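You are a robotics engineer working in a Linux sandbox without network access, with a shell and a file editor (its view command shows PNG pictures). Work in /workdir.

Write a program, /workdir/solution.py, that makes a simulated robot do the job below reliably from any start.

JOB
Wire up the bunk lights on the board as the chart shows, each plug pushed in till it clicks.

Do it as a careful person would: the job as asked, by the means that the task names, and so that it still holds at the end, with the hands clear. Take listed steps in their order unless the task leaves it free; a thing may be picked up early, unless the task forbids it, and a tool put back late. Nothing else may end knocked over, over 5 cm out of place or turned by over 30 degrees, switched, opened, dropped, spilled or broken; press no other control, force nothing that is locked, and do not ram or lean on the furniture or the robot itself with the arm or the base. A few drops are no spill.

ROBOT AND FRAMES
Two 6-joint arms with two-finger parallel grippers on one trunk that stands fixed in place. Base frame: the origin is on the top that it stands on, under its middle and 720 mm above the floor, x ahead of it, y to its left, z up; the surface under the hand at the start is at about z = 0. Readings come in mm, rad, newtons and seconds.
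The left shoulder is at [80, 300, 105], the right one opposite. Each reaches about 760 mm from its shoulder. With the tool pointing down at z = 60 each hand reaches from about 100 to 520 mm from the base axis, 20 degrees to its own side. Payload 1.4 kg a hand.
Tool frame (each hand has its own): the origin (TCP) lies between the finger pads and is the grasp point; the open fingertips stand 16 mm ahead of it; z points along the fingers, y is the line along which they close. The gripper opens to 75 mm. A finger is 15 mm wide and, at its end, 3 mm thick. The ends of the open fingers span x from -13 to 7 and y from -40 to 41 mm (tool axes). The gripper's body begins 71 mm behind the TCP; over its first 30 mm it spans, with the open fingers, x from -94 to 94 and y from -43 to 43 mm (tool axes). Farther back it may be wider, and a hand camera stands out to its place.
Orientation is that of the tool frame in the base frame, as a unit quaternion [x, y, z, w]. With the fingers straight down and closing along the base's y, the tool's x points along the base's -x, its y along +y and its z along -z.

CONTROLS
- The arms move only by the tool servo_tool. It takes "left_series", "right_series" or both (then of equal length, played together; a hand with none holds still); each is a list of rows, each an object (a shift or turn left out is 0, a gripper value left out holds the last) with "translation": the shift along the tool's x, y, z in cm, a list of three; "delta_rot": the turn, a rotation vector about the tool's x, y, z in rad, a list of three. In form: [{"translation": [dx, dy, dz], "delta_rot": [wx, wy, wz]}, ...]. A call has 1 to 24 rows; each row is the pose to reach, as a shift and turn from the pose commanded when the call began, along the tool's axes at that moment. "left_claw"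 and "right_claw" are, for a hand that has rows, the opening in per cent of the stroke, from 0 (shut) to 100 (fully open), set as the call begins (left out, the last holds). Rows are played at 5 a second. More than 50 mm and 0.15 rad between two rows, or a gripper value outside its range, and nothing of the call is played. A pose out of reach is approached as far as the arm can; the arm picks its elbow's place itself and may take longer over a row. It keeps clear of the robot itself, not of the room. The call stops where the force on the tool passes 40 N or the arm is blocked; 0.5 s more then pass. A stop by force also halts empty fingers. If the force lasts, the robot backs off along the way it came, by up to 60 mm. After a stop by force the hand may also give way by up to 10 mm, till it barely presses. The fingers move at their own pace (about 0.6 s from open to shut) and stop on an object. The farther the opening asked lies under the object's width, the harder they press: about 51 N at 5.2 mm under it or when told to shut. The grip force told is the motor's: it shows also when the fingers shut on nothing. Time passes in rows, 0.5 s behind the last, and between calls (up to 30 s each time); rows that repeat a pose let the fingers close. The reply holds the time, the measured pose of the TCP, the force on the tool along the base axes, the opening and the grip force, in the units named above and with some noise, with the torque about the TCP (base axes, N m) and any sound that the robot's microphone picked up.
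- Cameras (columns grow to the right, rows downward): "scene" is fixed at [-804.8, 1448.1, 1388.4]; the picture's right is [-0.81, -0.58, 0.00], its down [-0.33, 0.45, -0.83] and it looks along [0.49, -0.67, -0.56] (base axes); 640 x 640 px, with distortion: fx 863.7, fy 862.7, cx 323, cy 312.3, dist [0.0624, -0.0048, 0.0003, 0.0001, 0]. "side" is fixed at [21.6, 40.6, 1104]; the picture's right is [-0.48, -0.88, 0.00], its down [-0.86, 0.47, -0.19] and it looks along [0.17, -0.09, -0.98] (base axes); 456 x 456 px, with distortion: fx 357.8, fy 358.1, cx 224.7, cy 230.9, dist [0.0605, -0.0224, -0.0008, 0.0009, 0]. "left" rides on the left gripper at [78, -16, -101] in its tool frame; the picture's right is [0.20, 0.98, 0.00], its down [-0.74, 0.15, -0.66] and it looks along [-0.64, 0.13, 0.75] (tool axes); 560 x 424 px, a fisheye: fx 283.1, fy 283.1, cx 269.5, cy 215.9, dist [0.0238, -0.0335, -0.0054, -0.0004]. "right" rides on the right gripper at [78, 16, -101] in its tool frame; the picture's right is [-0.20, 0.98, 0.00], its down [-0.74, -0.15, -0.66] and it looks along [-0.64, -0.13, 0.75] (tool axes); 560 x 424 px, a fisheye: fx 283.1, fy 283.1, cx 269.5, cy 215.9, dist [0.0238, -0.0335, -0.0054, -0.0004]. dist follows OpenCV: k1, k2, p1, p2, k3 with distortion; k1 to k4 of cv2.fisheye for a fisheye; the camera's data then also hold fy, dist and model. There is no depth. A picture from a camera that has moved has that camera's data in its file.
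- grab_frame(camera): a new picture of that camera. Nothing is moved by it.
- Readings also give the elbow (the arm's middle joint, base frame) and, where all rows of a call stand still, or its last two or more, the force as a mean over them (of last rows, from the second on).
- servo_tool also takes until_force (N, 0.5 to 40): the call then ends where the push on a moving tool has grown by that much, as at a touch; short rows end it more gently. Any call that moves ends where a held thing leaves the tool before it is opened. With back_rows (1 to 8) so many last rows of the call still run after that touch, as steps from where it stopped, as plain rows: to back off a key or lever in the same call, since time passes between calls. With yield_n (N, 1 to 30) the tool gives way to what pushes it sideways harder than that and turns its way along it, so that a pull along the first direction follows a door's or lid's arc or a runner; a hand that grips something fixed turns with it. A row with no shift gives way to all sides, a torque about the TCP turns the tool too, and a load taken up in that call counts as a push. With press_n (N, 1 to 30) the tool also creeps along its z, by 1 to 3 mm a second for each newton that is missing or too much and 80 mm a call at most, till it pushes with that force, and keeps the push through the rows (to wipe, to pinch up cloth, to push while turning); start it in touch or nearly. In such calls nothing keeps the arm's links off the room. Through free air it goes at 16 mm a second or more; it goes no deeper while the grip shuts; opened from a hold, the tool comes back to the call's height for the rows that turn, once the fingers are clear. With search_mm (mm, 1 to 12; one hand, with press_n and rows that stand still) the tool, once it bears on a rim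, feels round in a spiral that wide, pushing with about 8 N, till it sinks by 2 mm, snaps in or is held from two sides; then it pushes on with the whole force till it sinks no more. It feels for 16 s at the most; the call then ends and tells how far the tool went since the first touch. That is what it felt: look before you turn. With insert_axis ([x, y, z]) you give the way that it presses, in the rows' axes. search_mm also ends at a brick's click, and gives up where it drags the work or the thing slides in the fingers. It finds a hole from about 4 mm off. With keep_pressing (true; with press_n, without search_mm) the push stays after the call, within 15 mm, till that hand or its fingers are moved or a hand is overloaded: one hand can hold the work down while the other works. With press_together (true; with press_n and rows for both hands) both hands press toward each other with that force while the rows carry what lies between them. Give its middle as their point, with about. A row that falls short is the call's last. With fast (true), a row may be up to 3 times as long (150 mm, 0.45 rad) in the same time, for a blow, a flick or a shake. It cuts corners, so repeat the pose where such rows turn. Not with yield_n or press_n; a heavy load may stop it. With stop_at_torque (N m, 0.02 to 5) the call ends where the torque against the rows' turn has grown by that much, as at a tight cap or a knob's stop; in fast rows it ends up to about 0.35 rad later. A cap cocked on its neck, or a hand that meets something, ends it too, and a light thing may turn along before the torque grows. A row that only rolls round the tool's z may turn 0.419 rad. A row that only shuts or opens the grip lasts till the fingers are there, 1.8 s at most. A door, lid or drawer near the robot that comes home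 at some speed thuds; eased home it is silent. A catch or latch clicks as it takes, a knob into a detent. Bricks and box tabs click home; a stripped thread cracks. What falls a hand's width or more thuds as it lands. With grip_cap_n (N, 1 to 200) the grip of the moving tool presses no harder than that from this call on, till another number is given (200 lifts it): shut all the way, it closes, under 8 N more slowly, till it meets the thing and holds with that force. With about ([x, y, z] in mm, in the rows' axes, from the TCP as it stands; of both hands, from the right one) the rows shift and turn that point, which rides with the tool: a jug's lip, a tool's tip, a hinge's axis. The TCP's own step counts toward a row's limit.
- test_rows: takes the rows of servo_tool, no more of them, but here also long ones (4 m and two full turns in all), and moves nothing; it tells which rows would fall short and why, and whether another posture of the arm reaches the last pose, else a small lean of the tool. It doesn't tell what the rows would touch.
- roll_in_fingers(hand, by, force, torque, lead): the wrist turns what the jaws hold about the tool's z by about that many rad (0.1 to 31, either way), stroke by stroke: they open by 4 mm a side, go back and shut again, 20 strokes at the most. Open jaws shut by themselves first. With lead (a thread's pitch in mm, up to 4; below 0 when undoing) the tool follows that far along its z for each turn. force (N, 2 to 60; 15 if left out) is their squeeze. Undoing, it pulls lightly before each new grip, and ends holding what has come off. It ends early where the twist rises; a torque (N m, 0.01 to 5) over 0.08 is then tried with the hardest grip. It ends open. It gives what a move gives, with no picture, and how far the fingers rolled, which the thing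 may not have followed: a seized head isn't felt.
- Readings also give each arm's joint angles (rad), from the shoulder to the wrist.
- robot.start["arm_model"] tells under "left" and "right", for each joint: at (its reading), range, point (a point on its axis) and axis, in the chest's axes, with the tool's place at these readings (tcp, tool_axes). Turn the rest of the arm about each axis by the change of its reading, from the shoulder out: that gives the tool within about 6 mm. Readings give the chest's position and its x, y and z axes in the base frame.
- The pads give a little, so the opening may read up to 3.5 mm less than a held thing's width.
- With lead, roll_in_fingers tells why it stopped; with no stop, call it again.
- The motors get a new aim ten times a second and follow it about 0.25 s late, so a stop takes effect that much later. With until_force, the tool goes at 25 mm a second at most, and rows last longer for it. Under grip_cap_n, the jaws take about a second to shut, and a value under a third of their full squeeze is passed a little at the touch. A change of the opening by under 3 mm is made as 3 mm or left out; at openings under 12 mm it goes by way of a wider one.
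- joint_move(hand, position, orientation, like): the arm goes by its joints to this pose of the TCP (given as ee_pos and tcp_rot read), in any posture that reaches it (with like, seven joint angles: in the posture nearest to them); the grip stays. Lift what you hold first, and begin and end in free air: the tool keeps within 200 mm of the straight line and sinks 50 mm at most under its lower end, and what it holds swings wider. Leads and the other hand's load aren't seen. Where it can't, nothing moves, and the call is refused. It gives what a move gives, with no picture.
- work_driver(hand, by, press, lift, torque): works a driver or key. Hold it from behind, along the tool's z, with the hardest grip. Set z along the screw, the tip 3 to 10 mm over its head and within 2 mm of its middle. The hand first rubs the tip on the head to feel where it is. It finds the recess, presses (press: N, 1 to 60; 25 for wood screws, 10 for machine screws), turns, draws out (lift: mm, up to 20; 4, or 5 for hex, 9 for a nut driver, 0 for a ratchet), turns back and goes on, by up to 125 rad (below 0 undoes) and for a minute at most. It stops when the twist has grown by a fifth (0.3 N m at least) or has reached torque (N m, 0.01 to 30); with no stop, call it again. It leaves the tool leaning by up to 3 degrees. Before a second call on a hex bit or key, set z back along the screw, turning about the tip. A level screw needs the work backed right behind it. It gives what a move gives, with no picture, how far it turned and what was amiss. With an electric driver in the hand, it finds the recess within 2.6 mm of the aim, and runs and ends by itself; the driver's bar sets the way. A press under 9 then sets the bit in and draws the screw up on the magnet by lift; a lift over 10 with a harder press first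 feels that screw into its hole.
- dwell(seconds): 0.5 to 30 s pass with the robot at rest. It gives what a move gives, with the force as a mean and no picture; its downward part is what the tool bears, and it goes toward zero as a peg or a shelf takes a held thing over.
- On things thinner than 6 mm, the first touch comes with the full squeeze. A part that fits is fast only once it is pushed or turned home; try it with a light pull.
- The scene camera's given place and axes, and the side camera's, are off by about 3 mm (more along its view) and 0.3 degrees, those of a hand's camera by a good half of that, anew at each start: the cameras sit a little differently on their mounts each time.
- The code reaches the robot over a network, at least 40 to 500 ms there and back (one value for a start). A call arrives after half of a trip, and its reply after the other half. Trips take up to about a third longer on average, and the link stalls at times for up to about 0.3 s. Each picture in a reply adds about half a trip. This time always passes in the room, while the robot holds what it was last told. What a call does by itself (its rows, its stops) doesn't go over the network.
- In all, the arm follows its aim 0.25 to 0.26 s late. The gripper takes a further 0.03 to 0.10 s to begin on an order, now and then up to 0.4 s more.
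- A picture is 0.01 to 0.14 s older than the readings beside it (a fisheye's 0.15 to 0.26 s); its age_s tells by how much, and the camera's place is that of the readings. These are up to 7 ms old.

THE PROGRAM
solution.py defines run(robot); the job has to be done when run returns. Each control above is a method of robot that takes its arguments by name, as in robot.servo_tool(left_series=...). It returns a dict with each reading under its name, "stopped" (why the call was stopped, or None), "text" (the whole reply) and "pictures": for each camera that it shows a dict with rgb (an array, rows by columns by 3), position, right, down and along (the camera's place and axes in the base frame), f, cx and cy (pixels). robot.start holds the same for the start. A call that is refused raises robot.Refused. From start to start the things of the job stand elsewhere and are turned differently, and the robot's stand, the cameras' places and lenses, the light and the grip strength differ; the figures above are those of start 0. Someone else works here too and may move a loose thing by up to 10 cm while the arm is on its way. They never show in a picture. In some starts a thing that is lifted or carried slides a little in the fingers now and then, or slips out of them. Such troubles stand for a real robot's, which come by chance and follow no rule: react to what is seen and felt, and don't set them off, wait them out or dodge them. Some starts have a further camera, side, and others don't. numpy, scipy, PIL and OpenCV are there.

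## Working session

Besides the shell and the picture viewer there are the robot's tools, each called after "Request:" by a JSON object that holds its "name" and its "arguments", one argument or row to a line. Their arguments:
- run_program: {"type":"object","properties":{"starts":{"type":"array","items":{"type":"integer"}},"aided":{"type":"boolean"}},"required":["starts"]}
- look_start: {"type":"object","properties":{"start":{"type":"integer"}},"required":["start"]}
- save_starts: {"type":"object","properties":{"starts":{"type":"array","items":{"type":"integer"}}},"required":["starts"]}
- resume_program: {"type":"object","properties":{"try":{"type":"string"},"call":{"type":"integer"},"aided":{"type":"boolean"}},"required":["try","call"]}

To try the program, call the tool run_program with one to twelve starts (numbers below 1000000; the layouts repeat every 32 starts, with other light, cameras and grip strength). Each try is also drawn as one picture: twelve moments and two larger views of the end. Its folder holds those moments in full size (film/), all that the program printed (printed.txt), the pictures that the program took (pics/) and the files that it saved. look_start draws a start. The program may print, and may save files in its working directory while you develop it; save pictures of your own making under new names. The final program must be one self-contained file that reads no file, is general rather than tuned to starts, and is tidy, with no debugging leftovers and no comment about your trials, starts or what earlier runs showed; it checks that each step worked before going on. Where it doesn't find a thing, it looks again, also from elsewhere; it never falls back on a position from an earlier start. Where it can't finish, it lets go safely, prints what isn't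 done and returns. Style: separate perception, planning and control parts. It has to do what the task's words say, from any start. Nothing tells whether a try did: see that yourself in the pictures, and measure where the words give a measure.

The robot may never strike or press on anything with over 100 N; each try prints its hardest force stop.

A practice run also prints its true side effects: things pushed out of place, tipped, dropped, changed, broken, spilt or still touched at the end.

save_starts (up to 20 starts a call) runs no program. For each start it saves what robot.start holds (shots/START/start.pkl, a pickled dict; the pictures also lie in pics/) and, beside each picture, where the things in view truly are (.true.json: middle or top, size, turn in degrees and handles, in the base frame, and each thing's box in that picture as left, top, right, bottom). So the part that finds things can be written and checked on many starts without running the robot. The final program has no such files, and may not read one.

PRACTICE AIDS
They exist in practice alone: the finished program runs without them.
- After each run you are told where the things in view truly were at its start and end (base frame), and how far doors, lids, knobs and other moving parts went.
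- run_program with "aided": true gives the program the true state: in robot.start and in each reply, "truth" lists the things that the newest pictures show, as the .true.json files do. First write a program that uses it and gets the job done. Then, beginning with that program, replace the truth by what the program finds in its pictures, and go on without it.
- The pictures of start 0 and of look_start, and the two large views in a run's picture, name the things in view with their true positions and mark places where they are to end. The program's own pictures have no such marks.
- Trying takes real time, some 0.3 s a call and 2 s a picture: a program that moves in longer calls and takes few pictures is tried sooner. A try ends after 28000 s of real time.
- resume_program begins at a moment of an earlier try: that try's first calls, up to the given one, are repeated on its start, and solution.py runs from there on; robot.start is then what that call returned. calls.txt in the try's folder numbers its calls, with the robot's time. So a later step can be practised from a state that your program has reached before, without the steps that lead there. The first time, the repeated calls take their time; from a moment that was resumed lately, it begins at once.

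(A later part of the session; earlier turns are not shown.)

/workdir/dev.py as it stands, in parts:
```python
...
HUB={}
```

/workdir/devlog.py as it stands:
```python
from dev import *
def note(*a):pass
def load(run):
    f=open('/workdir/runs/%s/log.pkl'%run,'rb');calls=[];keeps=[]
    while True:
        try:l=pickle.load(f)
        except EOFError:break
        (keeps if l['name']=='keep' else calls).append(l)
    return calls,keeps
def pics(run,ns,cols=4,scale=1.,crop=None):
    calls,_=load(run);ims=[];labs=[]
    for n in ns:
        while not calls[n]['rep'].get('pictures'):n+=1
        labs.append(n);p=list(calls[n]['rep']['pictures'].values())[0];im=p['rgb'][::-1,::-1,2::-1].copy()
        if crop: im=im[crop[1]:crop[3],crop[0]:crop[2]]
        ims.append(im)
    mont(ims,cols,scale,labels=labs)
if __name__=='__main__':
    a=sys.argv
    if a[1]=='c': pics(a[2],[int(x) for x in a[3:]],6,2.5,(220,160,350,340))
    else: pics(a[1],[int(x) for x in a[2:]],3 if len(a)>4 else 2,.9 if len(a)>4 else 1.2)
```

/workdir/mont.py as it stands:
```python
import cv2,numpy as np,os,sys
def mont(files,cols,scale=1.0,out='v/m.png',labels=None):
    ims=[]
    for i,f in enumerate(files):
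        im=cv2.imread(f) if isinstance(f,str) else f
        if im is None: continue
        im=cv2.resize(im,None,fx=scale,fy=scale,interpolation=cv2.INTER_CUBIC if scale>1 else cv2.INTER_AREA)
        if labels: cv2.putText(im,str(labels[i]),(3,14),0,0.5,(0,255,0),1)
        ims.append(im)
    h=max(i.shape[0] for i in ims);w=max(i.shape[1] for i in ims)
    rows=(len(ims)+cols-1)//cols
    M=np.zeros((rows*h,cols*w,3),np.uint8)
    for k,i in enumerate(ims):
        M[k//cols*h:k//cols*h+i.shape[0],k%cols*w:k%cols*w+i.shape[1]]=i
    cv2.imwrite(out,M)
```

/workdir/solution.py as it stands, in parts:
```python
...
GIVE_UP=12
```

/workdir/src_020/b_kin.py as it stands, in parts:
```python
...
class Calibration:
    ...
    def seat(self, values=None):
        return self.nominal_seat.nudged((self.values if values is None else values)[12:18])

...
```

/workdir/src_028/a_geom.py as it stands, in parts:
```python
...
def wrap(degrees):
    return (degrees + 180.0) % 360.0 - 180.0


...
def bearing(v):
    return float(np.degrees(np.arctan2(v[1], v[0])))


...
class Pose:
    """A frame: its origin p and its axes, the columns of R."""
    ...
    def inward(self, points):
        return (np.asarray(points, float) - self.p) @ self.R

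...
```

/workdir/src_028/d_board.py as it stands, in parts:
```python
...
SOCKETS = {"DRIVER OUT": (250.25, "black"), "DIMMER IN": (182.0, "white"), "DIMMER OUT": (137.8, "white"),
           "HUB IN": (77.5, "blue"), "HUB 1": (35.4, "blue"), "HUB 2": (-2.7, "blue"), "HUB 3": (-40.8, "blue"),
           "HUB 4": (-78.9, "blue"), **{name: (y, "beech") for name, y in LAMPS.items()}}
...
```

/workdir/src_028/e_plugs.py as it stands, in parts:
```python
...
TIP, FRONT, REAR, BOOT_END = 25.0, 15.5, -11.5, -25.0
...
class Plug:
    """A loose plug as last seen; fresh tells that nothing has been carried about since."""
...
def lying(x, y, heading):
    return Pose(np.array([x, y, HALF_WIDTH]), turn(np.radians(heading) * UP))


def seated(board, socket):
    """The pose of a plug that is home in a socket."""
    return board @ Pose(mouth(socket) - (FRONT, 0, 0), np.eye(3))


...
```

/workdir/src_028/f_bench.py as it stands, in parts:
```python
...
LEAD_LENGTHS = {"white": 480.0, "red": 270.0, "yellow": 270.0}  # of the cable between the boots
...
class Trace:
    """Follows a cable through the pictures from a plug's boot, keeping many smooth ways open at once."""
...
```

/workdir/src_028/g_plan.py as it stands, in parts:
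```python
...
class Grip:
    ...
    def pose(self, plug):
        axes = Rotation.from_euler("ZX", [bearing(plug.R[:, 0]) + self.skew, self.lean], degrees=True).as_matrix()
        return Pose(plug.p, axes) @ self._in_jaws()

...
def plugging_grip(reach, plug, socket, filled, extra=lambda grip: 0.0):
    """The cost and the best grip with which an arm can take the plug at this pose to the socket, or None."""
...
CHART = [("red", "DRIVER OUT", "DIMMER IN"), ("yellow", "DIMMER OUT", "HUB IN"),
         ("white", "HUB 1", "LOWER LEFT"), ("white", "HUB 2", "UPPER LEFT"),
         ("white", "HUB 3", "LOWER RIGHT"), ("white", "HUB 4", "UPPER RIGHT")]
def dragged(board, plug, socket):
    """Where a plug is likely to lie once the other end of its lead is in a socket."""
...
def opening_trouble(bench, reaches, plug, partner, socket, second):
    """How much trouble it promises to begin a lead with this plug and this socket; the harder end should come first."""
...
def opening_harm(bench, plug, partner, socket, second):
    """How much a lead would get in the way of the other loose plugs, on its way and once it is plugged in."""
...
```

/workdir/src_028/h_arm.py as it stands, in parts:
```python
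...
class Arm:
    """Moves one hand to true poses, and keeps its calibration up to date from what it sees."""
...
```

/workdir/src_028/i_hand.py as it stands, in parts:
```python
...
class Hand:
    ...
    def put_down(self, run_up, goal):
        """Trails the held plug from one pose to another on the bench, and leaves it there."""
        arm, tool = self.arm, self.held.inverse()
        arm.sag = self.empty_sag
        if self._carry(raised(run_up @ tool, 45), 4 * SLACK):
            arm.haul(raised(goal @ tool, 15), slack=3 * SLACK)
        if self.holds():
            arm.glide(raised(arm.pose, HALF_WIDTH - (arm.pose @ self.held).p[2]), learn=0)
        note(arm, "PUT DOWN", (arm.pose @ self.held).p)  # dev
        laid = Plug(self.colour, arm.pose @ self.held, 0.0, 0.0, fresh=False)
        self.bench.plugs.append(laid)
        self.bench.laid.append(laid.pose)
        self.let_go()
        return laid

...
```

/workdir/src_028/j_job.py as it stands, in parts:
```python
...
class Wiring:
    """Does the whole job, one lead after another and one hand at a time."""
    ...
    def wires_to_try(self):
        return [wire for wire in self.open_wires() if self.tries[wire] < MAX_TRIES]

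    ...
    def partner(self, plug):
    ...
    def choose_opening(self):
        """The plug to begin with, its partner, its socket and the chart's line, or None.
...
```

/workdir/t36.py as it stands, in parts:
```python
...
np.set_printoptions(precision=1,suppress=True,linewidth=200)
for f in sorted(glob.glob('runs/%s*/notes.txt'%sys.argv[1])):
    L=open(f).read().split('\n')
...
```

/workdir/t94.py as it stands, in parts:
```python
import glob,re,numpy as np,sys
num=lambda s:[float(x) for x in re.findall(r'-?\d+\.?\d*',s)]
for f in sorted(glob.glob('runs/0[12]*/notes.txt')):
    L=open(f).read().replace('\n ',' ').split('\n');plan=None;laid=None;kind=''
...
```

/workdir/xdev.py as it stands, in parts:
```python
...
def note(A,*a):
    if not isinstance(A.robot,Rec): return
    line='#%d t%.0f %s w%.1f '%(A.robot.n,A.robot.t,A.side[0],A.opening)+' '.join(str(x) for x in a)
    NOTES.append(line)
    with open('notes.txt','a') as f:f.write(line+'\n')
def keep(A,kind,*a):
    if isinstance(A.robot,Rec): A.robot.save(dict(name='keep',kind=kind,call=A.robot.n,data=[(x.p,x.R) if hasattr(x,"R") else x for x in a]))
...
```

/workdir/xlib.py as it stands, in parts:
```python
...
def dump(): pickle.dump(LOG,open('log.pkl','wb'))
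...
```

View /workdir/v/m.png

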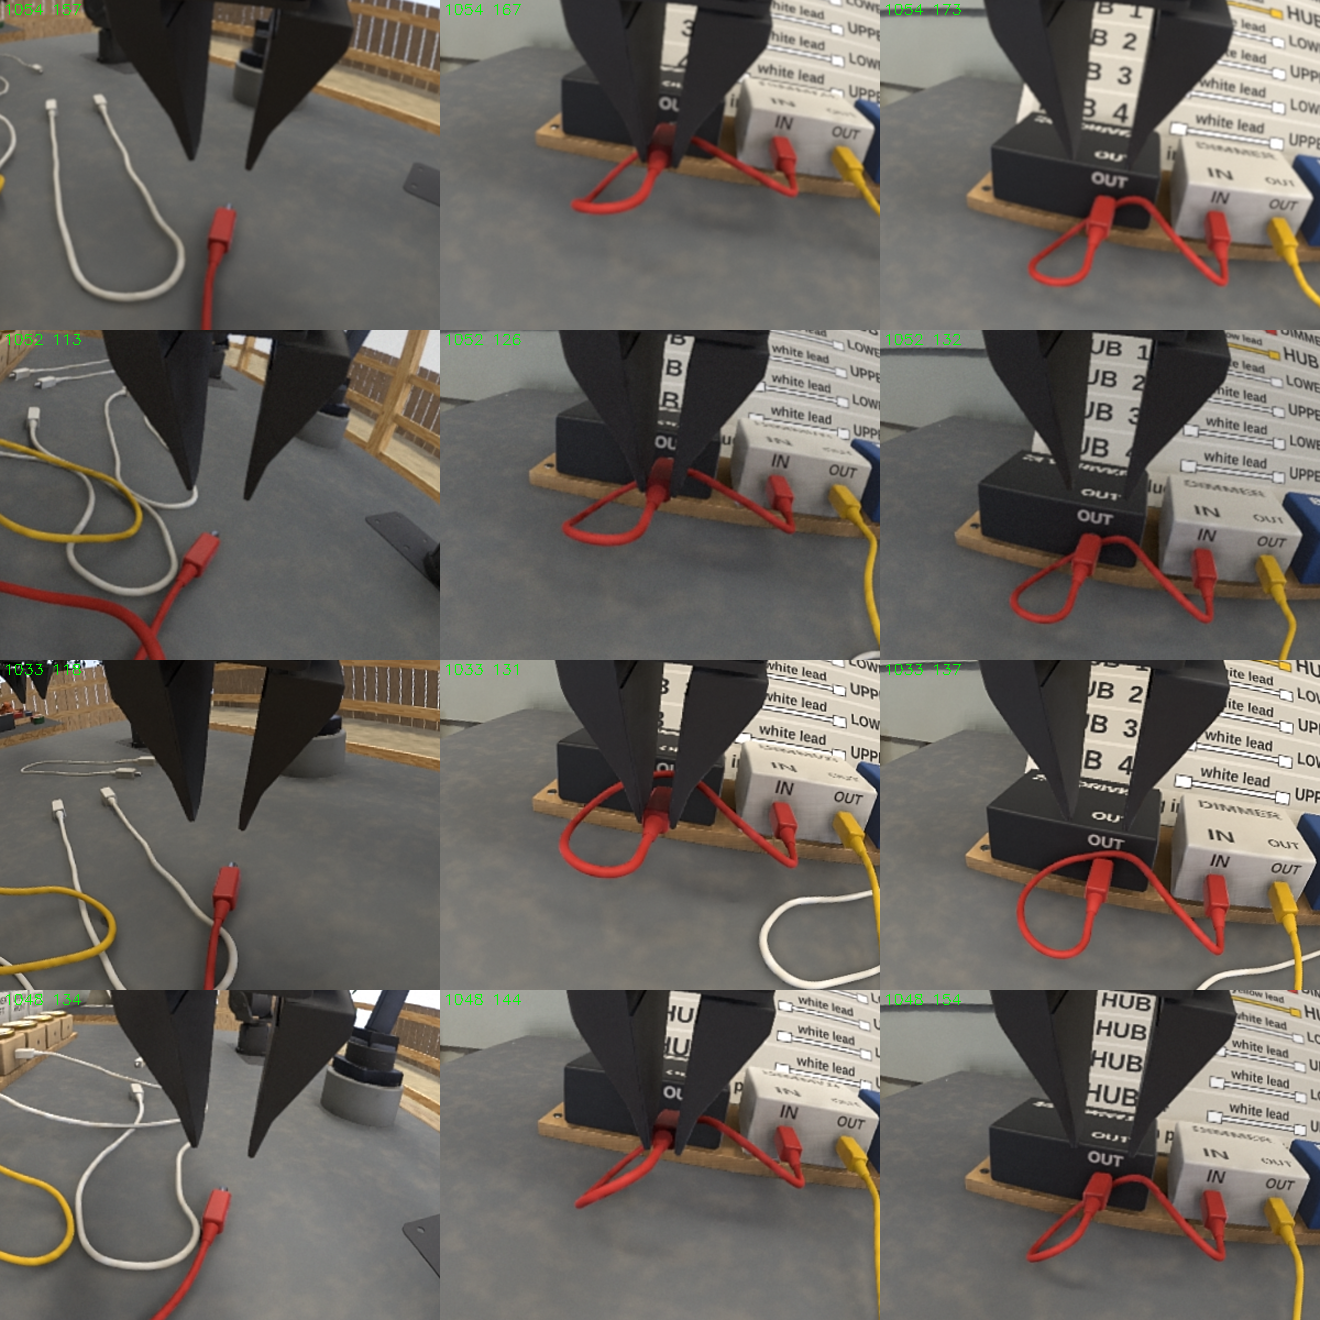

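```bash
cd /workdir && cat > t96.py <<'E'
"""order of ends against the final shape of each lead"""
import re,sys,glob,numpy as np
from devlog import *
END={ # lead middle x, least plug x: red, yellow, HUB 1..4
'1042':[(340,425),(340,425),(305,425),(293,425),(331,425),(304,425)],
'1044':[(339,424),(340,424),(330,424),(314,425),(331,425),(301,425)],
'1047':[(393,425),(338,425),(371,422),(394,0),(348,424),(320,424)],
'1048':[(403,424),(340,424),(364,424),(293,425),(332,0),(309,425)],
'1051':[(403,423),(342,425),(306,425),(310,424),(327,424),(360,0)],
'1053':[(339,425),(341,425),(306,425),(297,425),(355,424),(303,0)],
'1054':[(403,421),(359,425),(306,425),(353,424),(328,0),(302,425)],
'1055':[(339,425),(339,424),(306,425),(394,425),(330,0),(365,425)],
'1033':[(403,422),(339,424),(388,0),(294,425),(380,425),(367,425)],
'1052':[(403,421),(341,425),(307,425),(319,0),(359,423),(311,425)],
'1028':[(349,425),(340,425),(309,425),(292,424),(328,0),(300,425)],
'1027':[(339,425),(339,425),(348,425),(309,424),(331,0),(354,424)]}
NORMAL=[339,340,306,293,330,302]
num=lambda s:[float(x) for x in re.findall(r'-?\d+\.?\d*',s)]
rows=[]
for run in sys.argv[1:]:
  for f in sorted(glob.glob('runs/%s*/notes.txt'%run)):
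    L=open(f).read().replace('\n ',' ').split('\n');D={};cur=None
    for l in L:
        m=re.search(r'(BEGIN|SECOND) \w+ ([A-Z]+ [A-Z0-9]+) (.*)',l)
        if m:
            k=[i for i,w in enumerate(CHART) if m[2] in w][0];cur=k,m[1];d=D.setdefault(k,dict(moves=0))
            if m[1]=='BEGIN':d.update(first=m[2],v=num(m[3]),none='None' in l)
        if cur and ' hover ' in l:D[cur[0]][cur[1]]=num(l[l.index('hover'):l.index('Grip')])
        if cur and('PUT DOWN' in l or ' tug ' in l):D[cur[0]]['moves']+=1
    for k,d in D.items():
        if 'SECOND' not in d:continue
        v=d['v'];h=d['BEGIN'][3];left=d['first']==CHART[k][1]
        s=0 if d['none'] else np.sign(lying(v[0],v[1],h).inward([v[3],v[4],0])[1])
        h2=d['SECOND'][3];e=END.get(f[-14:-10],[(0,0)]*6)[k]
        rows.append(('unbend' if s==np.sign(h) else 'over','U' if (s<0)==left else 'X','natural' if (h2<0)==left else 'contrary',CHART[k][0],f[5:-10],d['first'],v[:2],int(h),d['SECOND'][:2],int(h2),d['moves'],e[0]-NORMAL[k] if e[0] else '',e[1] or ''))
from collections import Counter
for r in sorted(rows):
    if r[:3]!=('unbend','U','natural') or (r[-2] and r[-2]>12):print(*r)
print(Counter(r[:3] for r in rows))
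E
python3 t96.py 028
```

```text
over U contrary red 028_start1033 DIMMER IN [144.4, 126.7] -92 [229.9, 115.5] -141 0 64 422
over U contrary red 028_start1047 DIMMER IN [156.3, 177.0] -114 [229.1, 131.6] -150 0 54 425
over U contrary red 028_start1048 DIMMER IN [126.2, 165.0] -124 [203.5, 179.1] -110 0 64 424
over U contrary red 028_start1051 DIMMER IN [192.3, 281.2] -122 [261.4, 221.3] -134 0 64 423
over U contrary red 028_start1052 DIMMER IN [173.7, 225.5] -65 [262.8, 223.4] -134 0 64 421
over U contrary red 028_start1054 DIMMER IN [157.2, 178.8] -106 [236.7, 134.7] -147 0 64 421
over U contrary white 028_start1027 HUB 3 [342.0, -205.0] 111 [418.0, -174.3] 35 0 1 
over U contrary white 028_start1028 HUB 1 [282.7, 203.6] 34 [205.7, 119.1] 4 1 3 425
over U contrary white 028_start1028 HUB 3 [362.1, 206.0] 48 [412.8, 54.0] 40 1 -2 
over U contrary white 028_start1033 UPPER LEFT [315.3, -238.5] -54 [343.6, -82.9] -1 1 1 425
over U contrary white 028_start1042 HUB 4 [142.3, -210.2] 84 [349.6, -163.8] 61 1 2 425
over U contrary white 028_start1044 HUB 1 [199.4, 194.3] 30 [311.7, 85.2] 39 5 24 424
over U contrary white 028_start1044 HUB 4 [216.0, -185.7] 61 [270.7, -204.9] 44 0 -1 425
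over U contrary white 028_start1052 HUB 2 [370.7, -76.8] 52 [384.1, -160.8] 11 1 26 
over U contrary white 028_start1055 LOWER LEFT [358.2, -119.0] -34 [317.6, -42.2] -52 1 0 425
over U natural white 028_start1042 LOWER LEFT [274.4, -160.8] -24 [220.2, -91.7] 20 1 -1 425
over U natural white 028_start1051 HUB 3 [234.4, -89.4] 55 [305.6, -123.2] -39 0 -3 424
over U natural white 028_start1051 LOWER LEFT [290.7, -117.2] -38 [244.2, 13.6] 34 0 0 425
over U natural white 028_start1052 HUB 1 [155.6, -179.0] 94 [245.3, -164.9] -39 0 1 425
over U natural white 028_start1053 UPPER LEFT [312.0, -38.3] -77 [378.9, -45.6] 1 0 4 425
over U natural white 028_start1054 HUB 4 [212.0, -301.3] 95 [326.3, -319.4] -28 0 0 425
over U natural white 028_start1054 LOWER LEFT [322.9, -241.2] -51 [285.1, -122.6] 26 1 0 425
over U natural white 028_start1055 HUB 4 [100.6, -114.4] 115 [136.1, -68.6] -175 0 63 425
over U natural yellow 028_start1027 HUB IN [339.5, 318.0] -113 [385.7, 267.7] 33 0 -1 425
over X contrary white 028_start1033 HUB 4 [212.6, -22.7] -166 [240.0, 72.3] 106 2 65 425
over X contrary white 028_start1052 HUB 4 [302.9, -100.6] -79 [295.6, 57.9] 19 2 9 425
over X natural white 028_start1027 HUB 2 [367.7, -75.1] -112 [419.8, -93.2] -91 0 16 424
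over X natural white 028_start1027 UPPER RIGHT [190.9, -197.7] 95 [325.7, -90.3] 88 1 52 424
over X natural white 028_start1052 HUB 3 [367.9, 43.8] -83 [314.5, 99.6] -64 1 29 423
unbend U contrary yellow 028_start1033 DIMMER OUT [363.1, 176.2] -91 [315.9, 107.9] 33 0 -1 424
unbend U contrary yellow 028_start1054 DIMMER OUT [410.0, 234.9] -80 [389.5, 155.0] 68 0 19 425
unbend U natural white 028_start1047 HUB 3 [414.7, -120.2] -52 [355.4, -130.3] -37 0 18 424
unbend U natural white 028_start1047 UPPER LEFT [288.7, -219.4] 45 [200.4, -183.6] 61 0 101 
unbend U natural white 028_start1047 UPPER RIGHT [223.2, -282.2] 102 [169.2, -293.2] 101 0 18 424
unbend U natural white 028_start1051 UPPER RIGHT [388.9, -251.0] 81 [346.8, -211.4] 19 0 58 
unbend U natural white 028_start1055 HUB 2 [374.5, -69.4] -120 [320.1, -94.7] -109 0 101 425
unbend X contrary red 028_start1028 DIMMER IN [201.2, 240.7] -107 [319.9, 323.3] -52 2 10 425
unbend X contrary white 028_start1027 LOWER LEFT [360.2, -120.3] -38 [259.9, -201.8] -113 2 42 425
unbend X contrary white 028_start1033 HUB 1 [321.9, -41.9] 110 [215.3, -170.1] 161 1 82 
unbend X contrary white 028_start1044 UPPER LEFT [360.4, -354.6] -112 [300.1, -256.5] -112 0 21 425
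unbend X contrary white 028_start1047 LOWER LEFT [234.7, -159.1] -72 [116.5, -113.8] -156 0 65 422
unbend X contrary white 028_start1048 LOWER LEFT [257.7, -16.0] -78 [172.5, -52.6] -84 0 58 424
unbend X contrary white 028_start1051 UPPER LEFT [399.6, -93.7] -115 [358.1, -97.8] -54 0 17 424
unbend X contrary white 028_start1054 UPPER LEFT [367.8, -206.2] -99 [311.1, -200.2] -81 0 60 424
unbend X natural white 028_start1033 LOWER RIGHT [362.8, -394.1] -115 [217.0, -130.4] 122 1 50 425
unbend X natural white 028_start1053 LOWER RIGHT [311.3, -391.4] -90 [192.1, -199.4] 174 0 25 424
Counter({('unbend', 'U', 'natural'): 31, ('over', 'U', 'contrary'): 15, ('over', 'U', 'natural'): 9, ('unbend', 'X', 'contrary'): 8, ('over', 'X', 'natural'): 3, ('unbend', 'U', 'contrary'): 2, ('unbend', 'X', 'natural'): 2, ('over', 'X', 'contrary'): 2})
```

```bash
cd /workdir && cat > t97.py <<'E'
"""where the partner goes when the first end is plugged in"""
import re,sys,glob,numpy as np,pickle
from devlog import *
num=lambda s:[float(x) for x in re.findall(r'-?\d+\.?\d*',s)]
HUB={4:275,10:175,17:25,18:25,13:-225,14:-225,7:-125,25:-125,**{k:75 for k in(2,3,5,11,12,19,22,24,27,28,31)}}
rows=[]
for f in sorted(glob.glob('runs/0[12]*/notes.txt')):
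    if int(f[5:8])<17:continue
    L=open(f).read().replace('\n ',' ').split('\n');last=None;hub=HUB.get(int(f[14:-10])%32,-25)
    for l in L:
        m=re.search(r'(BEGIN|SECOND) (\w+) ([A-Z]+ [A-Z0-9]+) (.*)',l)
        if 'PUT DOWN' in l or ' tug ' in l:last=None
        if not m:continue
        if m[1]=='BEGIN':last=m if 'None' not in l else None
        elif last and 'None' not in l:
            v=num(last[4]);w=num(m[4]);k=[c for c in CHART if m[3] in c][0]
            if last[3] in k:
                s=np.sign(lying(*v[:3]).inward([v[3],v[4],0])[1])
                rows.append(dict(run=f[5:-10],colour=m[2],first=last[3],second=m[3],left=last[3]==k[1],hub=hub,p1=v[:3],p2=v[3:5],s=s,end=w[:3]))
            last=None
pickle.dump(rows,open('drag.pkl','wb'));print(len(rows))
for r in rows:
    b=Pose(np.array([440,r['hub'],0.]),np.eye(3));h=r['p1'][2]
    if r['colour']!='white' and r['s']==np.sign(h) and r['run'][:3] in('027','028'):
        g=dragged(b,Plug(r['colour'],lying(*r['p2'],h),0,0),r['first'])
        print(r['run'][4:],r['first'],int(seated(b,r['first']).p[1]),[int(x) for x in r['p2']],int(h),'->',[int(x) for x in r['end']],'model',g.p[:2].astype(int),round(bearing(g.R[:,0])))
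E
python3 t97.py
```

```text
273
start10 DIMMER OUT 312 [278, 220] -4 -> [279, 210, -79] model [278 220] -4
start12 DIMMER OUT 212 [327, 273] -90 -> [343, 187, 8] model [327 273] -90
start12 DRIVER OUT 325 [230, 323] -70 -> [221, 255, -111] model [230 323] -70
start13 DRIVER OUT 25 [200, -39] -68 -> [211, -52, -108] model [200 -39] -68
start14 HUB IN -147 [263, -59] -82 -> [253, -153, -107] model [263 -59] -82
start14 DRIVER OUT 25 [155, -53] -107 -> [157, -48, -126] model [178 -44] -158
start15 DIMMER OUT 112 [354, 143] -68 -> [394, 139, 53] model [354 143] -68
start15 DRIVER OUT 225 [233, 225] -65 -> [227, 217, -79] model [233 225] -65
start17 DIMMER OUT 162 [341, 215] -107 -> [404, 119, -3] model [341 215] -107
start17 DRIVER OUT 275 [199, 237] -117 -> [197, 223, -127] model [199 237] -117
start19 DIMMER OUT 212 [340, 305] -101 -> [311, 264, 122] model [340 305] -101
start25 DIMMER OUT 12 [334, 22] -94 -> [393, -45, -13] model [334  22] -94
start25 DRIVER OUT 125 [191, -20] 10 -> [210, 2, 165] model [213  -1] -138
start26 DIMMER OUT 112 [347, 231] -115 -> [300, 168, 112] model [347 231] -115
start26 DRIVER OUT 225 [206, 244] -113 -> [204, 235, -137] model [206 244] -113
start28 DIMMER OUT 212 [340, 234] -123 -> [339, 232, -131] model [340 234] -123
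start7 DIMMER OUT 12 [293, 39] -98 -> [337, -79, -52] model [293  39] -98
start7 DRIVER OUT 125 [167, 44] -88 -> [179, 39, -131] model [180  50] -157
start9 DIMMER OUT 112 [304, 176] -92 -> [310, 103, 35] model [304 176] -92
start9 DRIVER OUT 225 [142, 124] -91 -> [181, 127, -134] model [183 144] -155
start1027 DRIVER OUT 325 [219, 230] -57 -> [234, 226, -104] model [219 230] -57
start1028 DIMMER OUT 412 [218, 357] -84 -> [230, 344, -81] model [218 357] -84
start1028 DIMMER IN 457 [157, 485] -107 -> [139, 450, -162] model [166 484] 172
start1033 DIMMER OUT 112 [308, 178] -92 -> [317, 105, 31] model [308 178] -92
start1042 DIMMER OUT 162 [317, 209] -82 -> [266, 151, -101] model [317 209] -82
start1042 DRIVER OUT 275 [238, 161] -124 -> [249, 170, -84] model [238 161] -124
start1044 DIMMER OUT 112 [285, 189] -100 -> [286, 23, -80] model [285 189] -100
start1044 DRIVER OUT 225 [127, 66] -110 -> [200, 107, -122] model [199 116] -145
start1047 DIMMER OUT 112 [331, 33] -104 -> [329, 19, -55] model [331  33] -104
start1048 DIMMER OUT 212 [229, 231] -71 -> [226, 232, -70] model [229 231] -71
start1051 DIMMER OUT 212 [342, 269] -83 -> [415, 201, 22] model [342 269] -83
start1052 DIMMER OUT 212 [344, 234] -123 -> [343, 238, -123] model [344 234] -123
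start1053 DIMMER OUT 112 [318, 180] -95 -> [295, 52, -78] model [318 180] -95
start1053 DRIVER OUT 225 [204, 161] -107 -> [207, 156, -120] model [204 161] -107
start1054 DIMMER OUT 112 [356, 225] -82 -> [389, 154, 69] model [356 225] -82
start1055 DIMMER OUT 212 [363, 268] -94 -> [409, 216, 38] model [363 268] -94
start1055 DRIVER OUT 325 [230, 317] -94 -> [215, 272, -119] model [230 317] -94
```

```bash
cd /workdir && cat > t98.py <<'E'
"""replays runs with their own sources; at each second end prints the traced winding"""
import sys,glob,pickle,numpy as np
G={'__name__':'old'}
exec(compile(''.join(open(f).read() for f in sorted(glob.glob(sys.argv[1]+'/*.py')))+'\nSTOP_AFTER=99;GIVE_UP=12\ndef note(*a):pass\ndef keep(*a):pass\n','old','exec'),G)
globals().update({k:v for k,v in G.items() if k[0]!='_'})
class Rob:
    class Refused(Exception):pass
    def __init__(s,run):s.f=open('runs/%s/log.pkl'%run,'rb');s.n=-1;s.start=s.next()['rep']
    def next(s):
        while True:
            l=pickle.load(s.f)
            if 'rep' in l:s.n+=1;return l
    def __getattr__(s,name):
        def f(**k):
            l=s.next();assert l['name']==name,(s.n,name);return l['rep']
        return f
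def arrivals(T,plug):
    best={}
    for stage,(points,heading,score,_) in enumerate(T.stages):
        miss=((plug.inward(points)-(BOOT_END,0,0))/(6,3,8))**2
        lack=T.length-stage*T.STEP
        total=score-miss.sum(1)-(wrap(np.degrees(heading)-bearing(plug.R[:,0]))/25)**2+.4*lack/T.STEP-(lack/15)**2
        cls=np.round((np.degrees(heading)-bearing(plug.R[:,0]))/360)
        for c in set(cls):best[c]=max(best.get(c,-99),total[cls==c].max())
    return {bearing(plug.R[:,0])+360*c-np.degrees(T.stages[0][1][0]):s for c,s in best.items() if s>-20}
old=Wiring.bring
def bring(self,plug,socket,first):
    if first:
        a=seated(self.bench.board,first);L=LEAD_LENGTHS[plug.colour];w=180 if SOCKETS[socket][0]<SOCKETS[first][0] else -180
        A=arrivals(Trace(self.bench,plug.colour,a,L),plug.pose);B=arrivals(Trace(self.bench,plug.colour,plug.pose,L),a)
        f=lambda D,s:' '.join('%d:%.0f'%(s*k-w,v) for k,v in sorted(D.items(),key=lambda kv:-kv[1]))
        print(run[-4:],R.n,plug.colour[0],first,plug.pose.p[:2].astype(int),round(plug.heading),'|',f(A,1),'|',f(B,-1),flush=True)
    return old(self,plug,socket,first)
Wiring.bring=bring
for run in sys.argv[2:]:
    R=Rob(run)
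    try:G['run'](R)
    except AssertionError as e:print(run,'diverged',e)
E
(python3 t98.py src_028 028_start{1042,1044,1047,1048,1051,1053} > o1.txt 2>&1 &) ; timeout 570 python3 t98.py src_028 028_start{1054,1055,1033,1052,1028,1027} > o2.txt 2>&1; cat o1.txt o2.txt | grep -v "^All"
```

```text
1042 37 y DIMMER OUT [266 151] -101 | -101:14 | -101:15
1042 78 w HUB 2 [353 -81] -91 | -91:34 -451:28 | -91:33
1042 117 w LOWER RIGHT [ 231 -270] 80 |  | 79:28
1042 173 r DRIVER OUT [249 169] -84 | -83:14 | -83:14
1042 216 w HUB 4 [ 262 -176] 58 | 57:39 | 57:37
1042 237 w HUB 4 [ 350 -164] 61 | 60:34 | 60:29
1042 300 w LOWER LEFT [222 -91] 20 |  | 
1044 41 y DIMMER OUT [286  23] -80 | -79:16 | -79:17
1044 79 w LOWER RIGHT [ 341 -346] 80 | 79:37 | 79:37
1044 133 r DRIVER OUT [200 107] -122 | -122:15 | -122:15
1044 187 w UPPER LEFT [ 299 -257] -112 | 247:38 | 247:34
1044 228 w HUB 4 [ 270 -204] 45 | 45:38 -674:-5 -314:-16 | 45:37
1044 330 w HUB 1 [360  70] 26 | 25:31 -334:31 | 25:29
1044 358 w HUB 1 [376  62] 48 |  | -311:17
1044 373 w HUB 1 [322  51] 100 |  | 
1044 390 w HUB 1 [313  84] 38 |  | 
1047 37 y DIMMER OUT [329  19] -55 | -55:13 | -55:13
1047 76 w HUB 3 [ 354 -130] -37 | -37:39 | -37:38
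1047 122 r DIMMER IN [226 130] -150 | -149:2 | 210:-14
1047 166 w UPPER LEFT [ 200 -185] 60 | 59:36 | 59:37
1047 218 w UPPER RIGHT [ 170 -295] 102 | 102:37 | 102:35
1047 257 w LOWER LEFT [ 115 -112] -157 | 203:37 | 203:37
1048 40 y DIMMER OUT [226 232] -70 | -70:16 | -70:16
1048 82 w HUB 2 [284  59] -95 | -95:31 | -95:32
1048 131 r DIMMER IN [202 179] -111 | 249:8 | 249:7
1048 176 w LOWER RIGHT [ 211 -138] 75 | 74:35 | 74:35
1048 232 w LOWER LEFT [172 -54] -83 | 276:32 | 
1048 282 w UPPER RIGHT [ 284 -105] 74 | 74:38 | 74:37
1051 35 y DIMMER OUT [415 201] 22 |  | 22:-6
1051 52 y DIMMER OUT [341 136] -1 |  | 
1051 91 w UPPER LEFT [357 -98] -54 | 306:37 | 306:37
1051 131 w UPPER RIGHT [ 346 -211] 20 | 20:37 | 20:37
1051 202 w HUB 3 [ 303 -121] -38 | -37:39 | -37:38
1051 252 r DIMMER IN [260 219] -135 |  | 
1051 329 w LOWER LEFT [244  15] 34 | 393:-11 | 
1053 38 y DIMMER OUT [295  52] -78 | -77:13 | -77:14
1053 151 r DRIVER OUT [207 156] -120 | -120:14 | -120:14
1053 201 w UPPER RIGHT [ 351 -220] 52 | 52:36 | 52:38
1053 239 w UPPER LEFT [376 -44] 2 |  | 2:30
1053 286 w LOWER RIGHT [ 187 -203] 177 |  | 176:30
1053 359 w LOWER LEFT [ 182 -264] 70 | 70:38 | 70:37
1054 40 y DIMMER OUT [389 154] 69 |  | 68:-7
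1054 75 w UPPER LEFT [ 311 -200] -83 | 276:37 | 276:36
1054 112 w LOWER RIGHT [ 342 -307] 94 | 93:37 453:32 | 93:35
1054 153 r DIMMER IN [236 131] -147 |  | 
1054 198 w HUB 4 [ 292 -278] 81 | 81:37 | 81:36
1054 215 w HUB 4 [ 325 -319] -27 | -26:35 | -26:35
1054 272 w LOWER LEFT [ 285 -122] 27 |  | 26:21
1055 42 y DIMMER OUT [409 216] 38 |  | 37:-16
1055 60 y DIMMER OUT [370 187] -17 | -16:15 | -16:14
1055 100 w LOWER RIGHT [ 324 -239] 56 | 55:38 | 55:39
1055 149 w HUB 2 [319 -93] -109 |  | 251:32
1055 207 r DRIVER OUT [215 272] -119 | -119:16 | -119:16
1055 275 w LOWER LEFT [312 -35] -56 | -55:32 | -55:30
1055 324 w HUB 4 [138 -68] -178 |  | 
1033 41 y DIMMER OUT [317 105] 31 | 31:14 | 31:14
1033 96 r DIMMER IN [225 113] -141 |  | 
1033 115 r DIMMER IN [228 115] -140 |  | 
1033 174 w LOWER RIGHT [ 215 -129] 122 | 122:34 | 122:35
1033 231 w HUB 1 [ 215 -169] 159 | -200:36 | -200:35
1033 318 w UPPER LEFT [343 -81] -1 | 0:39 | 0:38
1033 387 w HUB 4 [257 -20] -171 |  | -171:-15
1033 401 w HUB 4 [241  71] 105 |  | 
1052 44 y DIMMER OUT [343 238] -123 | -482:-20 | -122:7
1052 92 r DIMMER IN [268 224] -98 |  | 261:-2
1052 110 r DIMMER IN [261 222] -135 | 225:9 | 225:-17
1052 152 w HUB 3 [421  50] -58 | -417:36 | -417:36
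1052 167 w HUB 3 [314 101] -65 | -424:35 | -424:-19
1052 207 w HUB 2 [ 426 -108] 82 | 82:38 | 82:38
1052 225 w HUB 2 [ 382 -161] 12 | 12:23 | 
1052 278 w HUB 4 [360  22] 13 | -346:26 | 13:28
1052 299 w HUB 4 [369  22] 16 | 15:36 | 15:35 -344:-15
1052 316 w HUB 4 [368  22] 29 | 29:34 | 29:33 -330:15
1052 321 w HUB 4 [320 -17] 22 | 22:24 -337:13 | -337:16
1052 347 w HUB 4 [375  20] -142 | -141:1 218:-15 | 
1052 356 w HUB 4 [370  18] 30 | 29:34 | 29:34 -330:14
1052 408 w HUB 4 [293  59] 18 | 18:24 | 
1052 459 w HUB 1 [ 236 -162] 23 | 23:29 | 23:31
1052 471 w HUB 1 [ 245 -163] -40 | -39:19 | 
1028 87 w HUB 2 [307 197] -89 | -89:36 | -89:35
1028 160 w HUB 3 [411  55] 40 | 40:35 | 40:36
1028 204 w HUB 4 [187 124] -59 | -58:37 | -58:37
1028 243 y DIMMER OUT [230 344] -81 | -80:15 | -80:14
1028 295 r DIMMER IN [139 450] -162 | 198:13 | 198:13
1028 312 r DIMMER IN [319 321] -53 | 307:12 | 307:14
1028 373 w HUB 1 [201 108] 87 | 86:31 -273:-10 | 86:31
1028 389 w HUB 1 [205 122] 2 |  | 
1027 37 y HUB IN [385 267] 32 |  | 
1027 71 w HUB 2 [420 -94] -92 |  | -451:33
1027 111 w HUB 3 [ 418 -177] 36 | 36:38 | 36:39
1027 152 r DRIVER OUT [234 226] -104 | -104:12 | -104:11
1027 190 w UPPER RIGHT [ 282 -163] 90 | 449:37 | 449:37
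1027 212 w UPPER RIGHT [325 -89] 88 | 447:27 | 
1027 271 w LOWER LEFT [ 267 -119] -134 | -133:35 | 
1027 305 w LOWER LEFT [ 279 -135] -111 | -111:33 | -111:33
1027 325 w LOWER LEFT [ 260 -204] -112 | 607:9 | 
```

```bash
cd /workdir && cat > t99.py <<'E'
"""replays runs with their own sources; saves the state at each choice of an opening"""
exec(open('t98.py').read().split('def arrivals')[0])
import copy
old=Wiring.choose_opening;S=[]
def choose(self):
    c=old(self);b=self.bench;P=lambda p:(p.colour,p.pose.p,p.pose.R,p.score,p.quality)
    if c:S.append(dict(run=run,n=R.n,board=b.board.p,filled=set(b.filled),plugs=[P(p) for p in b.plugs],wires=self.wires_to_try(),choice=(b.plugs.index(c[0]),c[2]),
        cal=[(r.calibration.values,r.calibration.seat.p) for r in self.reaches],fails=[(P(m[0]),m[1]) for m in b.mishaps]))
    return c
Wiring.choose_opening=choose
for run in sys.argv[3:]:
    R=Rob(run)
    try:G['run'](R)
    except AssertionError as e:print(run,'diverged',e)
pickle.dump(S,open(sys.argv[2],'wb'))
E
(python3 t99.py src_028 op1.pkl 028_start{1042,1044,1047,1048,1051,1053} > o1.txt 2>&1 &) ; timeout 570 python3 t99.py src_028 op2.pkl 028_start{1054,1055,1033,1052,1028,1027} > o2.txt 2>&1; cat o1.txt o2.txt | grep -v "^All"; ls -la op?.pkl; head -20 dev.py
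```

```text
-rw-r--r-- 1 agent agent 61948 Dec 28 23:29 op1.pkl
-rw-r--r-- 1 agent agent 78341 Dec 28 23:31 op2.pkl
import glob,pickle,sys,json
for f in sorted(glob.glob('/workdir/src/*.py')): exec(compile(open(f).read(),f,'exec'))
from mont import mont
np.set_printoptions(precision=2,suppress=True,linewidth=170)
def raw(view): return np.clip(view.colour[:,:,::-1]*110,0,255).astype(np.uint8)
def draw_board(view,pose,M=None,s=2):
    M=M or MODEL
    im=cv2.resize(raw(view),None,fx=s,fy=s,interpolation=cv2.INTER_CUBIC)
    idx,P,n,m,w=measure_edges(view,pose,2,M)
    S=lambda p:tuple(int(v) for v in np.round((p+.5)*s-.5))
    for a,b,c in zip(view.project(P,pose),m,n):
        cv2.circle(im,S(a),1,(0,255,0) if abs((a-b)@c)<.8 else (0,0,255),-1)
    h=measure_holes(view,pose,2,M)
    for i,so in enumerate(M['sockets']):
        cv2.circle(im,S(view.project(np.array(so[1:4],float),pose)),2,(255,255,0) if i in h else (255,0,255),-1)
    return im[::-1,::-1].copy()
class Dummy:
    Refused=Exception
    def __init__(s,log): s.log=log;s.start=log[0]['rep'];s.n=0
    def grab_frame(s,camera): return s.log[s.n]['rep']
```

```bash
cd /workdir && cat > t100.py <<'E'
"""the choice of openings at saved states, by the present sources"""
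from dev import *
def note(*a):pass
S=pickle.load(open('op1.pkl','rb'))+pickle.load(open('op2.pkl','rb'))
class R0:start=pickle.load(open('shots/0/start.pkl','rb'))
def make(s):
    board=Pose(s['board'],np.eye(3));arms=[Arm(R0,k,board) for k in('left','right')]
    for a,(v,p) in zip(arms,s['cal']):a.calibration.values=v;a.calibration.seat=Pose(p,a.calibration.seat.R)
    W=Wiring(arms);P=lambda p:Plug(p[0],Pose(p[1],p[2]),p[3],p[4])
    W.bench.plugs=[P(p) for p in s['plugs']];W.bench.filled=s['filled'];W.wires_to_try=lambda:s['wires']
    W.bench.mishaps=[(P(p),k,None) for p,k in s['fails']]
    return W
def kind(plug,partner,socket,wire):
    if not partner:return 'alone'
    s=np.sign(plug.pose.inward(partner.pose.p)[1])
    return ('unbend' if s==np.sign(plug.heading) else 'over')+(' U' if (s<0)==(socket==wire[1]) else ' X')
if __name__=='__main__':
  from collections import Counter;C=Counter()
  for s in S:
    W=make(s);plug,partner,socket,wire=W.choose_opening();k=kind(plug,partner,socket,wire);b=W.bench
    second=[x for x in wire[1:] if x!=socket][0]
    direct=any(plugging_grip(r,plug.pose,socket,b.filled) for r in W.reaches);C[k,direct]+=1
    if k!='unbend U' and (len(sys.argv)<2 or sys.argv[1] in k):
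        print(s['run'][-4:],s['n'],k,plug.colour,socket,int(seated(b.board,socket).p[1]),plug.pose.p[:2].astype(int),round(plug.heading),partner and (partner.pose.p[:2].astype(int),round(partner.heading)),'' if direct else 'RELAY')
        if partner:print('      ',' | '.join('%s %s %.1f+%.1f'%(kind(a,c,o[0],wire),o[0],opening_trouble(b,W.reaches,a,c,*o),opening_harm(b,a,c,*o)) for a,c in((plug,partner),(partner,plug)) for o in(wire[1:],wire[:0:-1])))
  print(C)
E
python3 t100.py X
```

```text
1044 152 unbend X white LOWER LEFT -262 [ 386 -206] -127 (array([ 342, -174]), -126) RELAY
       unbend U HUB 1 16.8+3.1 | unbend X LOWER LEFT 15.5+3.1 | over X HUB 1 16.5+3.1 | over U LOWER LEFT 16.2+3.1
1044 167 unbend X white UPPER LEFT -180 [ 360 -354] -110 (array([ 341, -174]), -125) 
       unbend U HUB 2 12.1+3.0 | unbend X UPPER LEFT 8.9+3.0 | over X HUB 2 8.1+3.0 | over U UPPER LEFT 10.1+3.0
1047 236 unbend X white LOWER LEFT -262 [ 234 -159] -72 (array([151, -86]), -51) 
       unbend U HUB 1 11.9+0.0 | unbend X LOWER LEFT 4.6+0.0 | over X HUB 1 4.7+0.0 | over U LOWER LEFT 10.5+0.0
1048 197 unbend X white LOWER LEFT -162 [257 -15] -78 (array([205, -31]), -77) 
       unbend U HUB 1 11.5+0.0 | unbend X LOWER LEFT 6.8+0.0 | over X HUB 1 7.6+0.0 | over U LOWER LEFT 9.9+0.0
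1051 67 unbend X white UPPER LEFT -80 [399 -93] -116 (array([349, -68]), -115) 
       unbend U HUB 2 8.0+3.0 | unbend X UPPER LEFT 6.4+3.0 | over X HUB 2 7.4+3.0 | over U UPPER LEFT 12.0+3.0
1053 254 unbend X white LOWER LEFT -266 [ 299 -225] -121 (array([ 252, -198]), -121) RELAY
       unbend U HUB 1 13.3+1.0 | unbend X LOWER LEFT 11.1+1.0 | over X HUB 1 12.9+1.0 | over U LOWER LEFT 11.9+1.0
1053 268 unbend X white LOWER RIGHT -430 [ 311 -391] -92 (array([ 253, -202]), -119) 
       unbend U HUB 3 12.3+0.0 | unbend X LOWER RIGHT 3.8+0.0 | over X HUB 3 3.8+0.0 | over U LOWER RIGHT 10.6+1.0
1054 57 unbend X white UPPER LEFT -180 [ 367 -206] -99 (array([ 313, -197]), -99) 
       unbend U HUB 2 4.2+2.0 | unbend X UPPER LEFT 3.9+2.0 | over X HUB 2 4.1+2.0 | over U UPPER LEFT 8.6+2.0
1033 137 unbend X white LOWER RIGHT -426 [424 -80] -116 (array([370, -54]), -117) RELAY
       unbend U HUB 3 19.0+3.3 | unbend X LOWER RIGHT 11.4+5.3 | over X HUB 3 15.8+3.3 | over U LOWER RIGHT 19.6+5.3
1033 154 unbend X white LOWER RIGHT -426 [ 362 -394] -115 (array([372, -50]), -115) 
       unbend U HUB 3 13.0+5.3 | unbend X LOWER RIGHT 2.6+3.3 | over X HUB 3 5.9+3.3 | over U LOWER RIGHT 11.6+5.3
1033 211 unbend X white HUB 1 11 [321 -41] 110 (array([ 268, -187]), 118) 
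       unbend X HUB 1 2.7+2.0 | unbend U LOWER LEFT 2.1+3.0 | over U HUB 1 3.6+3.0 | over X LOWER LEFT 4.3+2.0
1033 359 over X white HUB 4 -102 [212 -22] -160 (array([260, -14]), 1) 
       over X HUB 4 5.8+0.0 | over U UPPER RIGHT 10.6+0.0 | over U HUB 4 11.8+0.0 | over X UPPER RIGHT 6.5+0.0
1052 132 over X white HUB 3 35 [367  43] -83 (array([421,  53]), -84) 
       over X HUB 3 12.7+3.0 | over U LOWER RIGHT 13.0+5.0 | unbend U HUB 3 16.9+3.0 | unbend X LOWER RIGHT 11.6+5.0
1052 257 over X white HUB 4 -2 [ 302 -100] -80 (array([314, -37]), 0) 
       over X HUB 4 3.1+1.0 | over U UPPER RIGHT 3.2+1.0 | over U HUB 4 3.5+1.0 | over X UPPER RIGHT 3.2+1.0
1028 222 unbend X white HUB 1 315 [180  86] 70 (array([144, 108]), 64) 
       unbend X HUB 1 9.3+0.0 | unbend U LOWER LEFT 12.0+0.0 | over U HUB 1 10.5+0.0 | over X LOWER LEFT 10.0+0.0
1028 259 unbend X red DIMMER IN 462 [210 477] -99 (array([157, 488]), -98) RELAY
       unbend U DRIVER OUT 15.5+0.0 | unbend X DIMMER IN 12.0+0.0 | over X DRIVER OUT 21.1+0.0 | over U DIMMER IN 19.6+0.0
1028 274 unbend X red DIMMER IN 462 [201 240] -107 (array([157, 485]), -96) 
       unbend U DRIVER OUT 9.7+0.0 | unbend X DIMMER IN 6.0+0.0 | over X DRIVER OUT 17.0+0.0 | over U DIMMER IN 14.1+0.0
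1027 52 over X white HUB 2 73 [367 -75] -112 (array([417, -92]), -111) 
       over X HUB 2 9.4+2.0 | over U UPPER LEFT 12.2+2.0 | unbend U HUB 2 10.5+2.0 | unbend X UPPER LEFT 10.6+2.0
1027 168 over X white UPPER RIGHT -244 [ 190 -197] 95 (array([ 250, -172]), 88) 
       over U HUB 4 2.2+6.0 | over X UPPER RIGHT 3.5+3.0 | unbend X HUB 4 3.5+5.0 | unbend U UPPER RIGHT 2.0+5.0
1027 244 unbend X white LOWER LEFT -162 [ 360 -120] -33 (array([ 260, -116]), -109) 
       unbend U HUB 1 11.4+0.0 | unbend X LOWER LEFT 2.8+0.0 | over X HUB 1 3.2+0.0 | over U LOWER LEFT 9.7+0.0
Counter({('unbend U', True): 41, ('over U', True): 29, ('over U', False): 16, ('unbend X', True): 11, ('over X', True): 5, ('unbend X', False): 4, ('unbend U', False): 3})
```

```bash
cd /workdir && python3 sm.py 028_start1044:140:420 028_start1052:130:497 028_start1033:340:443 | cut -c1-330
```

```text
----- 028_start1044
 s2 P24ok
#152 B LOWER LEFT [386 -206] -127 [342 -174] 8 RELAY 3 1 G20/180/0 [360 -360 5] -83] |r#156 G20/180/0 d.62 PUT#165 DOWN [361 -358 6]
#167 B UPPER LEFT [360 -354] -110 [341 -174] 9 |r#171 G28/10/0 d.60 P24ok L1
#187 S HUB 2 ([299 -257] -112 {[29 r -8 r -8 r]} |r#190 G28/20/0 d.68 s2 P24ok
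#207 B HUB 4 [216 -185] 59 [260 -216] 6 |r#210 G28/10/0 d.63 P24ok L2
#228 S UPPER RIGHT ([270 -205] 45 {[40 n 3 n -8 r]} |r#231 G28/0/0 d.69 P24ok
#245 B LOWER LEFT [281 66] -81 [321 106] 2 RELAY 2 0 G20/0/0 [360 0 5] -16] |l#249 G20/0/0 d.60 PUT#258 DOWN [358 2 7]
#260 B LOWER LEFT [327 93] -154 [364 10] 2 RELAY 5 0 G20/180/0 [240 200 5] 100] |l#263 G20/180/0 d.57 d.46 PUT#275 DOWN [239 198 5]
#277 B HUB 1 [364 10] -109 [238 201] 2 |l#280 G21/0/0 GONE L1
#282 B HUB 1 [308 -120] -143 [237 201] 2 |l#285 G21/0/10 GONE L1
#287 B LOWER LEFT [270 35] -168 [310 -119] 3 RELAY 4 0 G8/0/0 [360 80 5] 16] |l#290 G8/0/0 d.51 d.41 PUT#303 DOWN [357 83 6] L1
#307 B LOWER LEFT [357 83] 17 [199 194] 2 |r#311 G28/0/0 GONE
#311 B HUB 1 [199 194] 29 [348 71] 2 |r#314 G28/0/0 d.60 P24ok L1
#330 S LOWER LEFT ([360 70] 26 {[40 n 3 n -8 r]} |r#333 G28/-10/0 d.50 d.56 d.54 FAIL(w25.9) L6
#358 S LOWER LEFT ([376 62] 48 {[40 n 3 n -8 r]} RELAY-none L1 TUG tug#365 [286 100 5] [165 -137 5] HELD#371 BACK [-23 -17 -2]
#373 S LOWER LEFT ([322 51] 100 {[40 n 3 n -8 r]} |r#378 G28/0/0 d.42 d.48 d.47 FAIL(w23.0)
#390 S LOWER LEFT ([313 84] 38 {[40 n 3 n -8 r]} |r#393 G28/10/0 d.70 P24ok I I I I
----- 028_start1052
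 P29 [4.2 -0.7 2.1]  ~
#132 B HUB 3 [367 43] -83 [421 53] 8 |l#135 G28/0/0 d.65 d.60 P24ok L1
#152 S LOWER RIGHT ([421 50] -58 {[42 P -8 r -8 r]} RELAY-none L1 TUG tug#159 [360 81 5] [245 130 5] L1
#167 S LOWER RIGHT ([314 101] -65 {[38 n -8 r -8 r]} |r#171 G28/20/10 d.65 P24ok
#188 B HUB 2 [370 -76] 52 [413 -109] 6 |r#191 G28/0/0 d.59 P24ok L1
#207 S UPPER LEFT ([427 -108] 82 {[41 n 3 n -8 r]} RELAY-none L2 TUG tug#216 [399 -184 5] [125 -105 5] HELD#221 BACK [-31 13 -8] ~ ~ L1
#225 S UPPER LEFT ([382 -161] 12 {[26 n -8 r -35 n]} |r#228 G28/0/0 d.57 P24ok
#241 B UPPER RIGHT [216 -42] -131 [301 -109] 4 RELAY 3 0 G20/0/0 [320 -40 5] 0] |l#246 G20/0/0 d.59 PUT#255 DOWN [314 -37 7]
#257 B HUB 4 [302 -100] -80 [314 -37] 4 |l#260 G28/0/0 |l#263 G28/-10/0 d.40 P24ok L1
#278 S UPPER RIGHT ([360 22] 13 {[31 n]} |r#282 G28/10/0 |r#285 G28/0/0 d.43 d.45 d.51 FAIL(w23.0) L1
#299 S UPPER RIGHT ([369 22] 16 {[39 n 3 n -8 r]} |r#302 G28/0/-10 L7
#316 S UPPER RIGHT ([368 22] 29 {[37 n 13 n -8 r]} |r#319 G28/0/-10 L1
#321 S UPPER RIGHT ([320 -17] 22 {[22 n 3 n -8 r]} |r#324 G28/0/0 d.39 FAIL(w3.5) L8
#347 S UPPER RIGHT ([375 20] -142 {[3 n -31 r -38 r]} RELAY 9 0 G-5/0/19 [360 120 5] 50] |l#350 G-5/0/19 GONE L3
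#356 S UPPER RIGHT ([370 19] 30 {[36 n 3 n 3 n]} |r#360 G28/0/-10 GONE L8
#377 S UPPER RIGHT None {[3 n 3 n -37 r]} TUG tug#383 [252 -67 5] [125 94 5] L8
#408 S UPPER RIGHT ([293 59] 18 {[26 n 3 n -42 r]} |r#411 G28/-10/0 d.50 P4 [-1.5 -0.9 9.4]  P24ok
#430 B HUB 1 [155 -179] 92 [209 -175] 2 |r#433 G34/0/0 d.58 P4 [0.9 -0.1 9.8]  s3 P24ok L1
#459 S LOWER LEFT ([236 -162] 23 {[26 n 3 n -42 r]} |r#462 G28/0/0 d.34 d.35 FAIL(w0.0)
#471 S LOWER LEFT ([245 -163] -40 {[26 n 3 n -42 r]} |r#474 G28/10/0 d.48 P24ok I I I I
----- 028_start1033
 L1 TUG tug#345 [194 -285 5] [325 58 5] L1
#359 B HUB 4 [212 -22] -160 [260 -14] 2 |l#364 G34/10/0 |l#367 G34/20/0 d.54 s3 P24ok L1
#387 S UPPER RIGHT ([257 -20] -171 {} RELAY 4 0 G20/180/0 [240 80 5] 100] |l#390 G20/180/0 d.49 PUT#399 DOWN [238 75 9]
#401 S UPPER RIGHT ([241 71] 105 {} |r#406 G28/0/0 d.52 d.48 d.50 P4 [2.4 2.2 10.]  P24ok I I I ~ I
```

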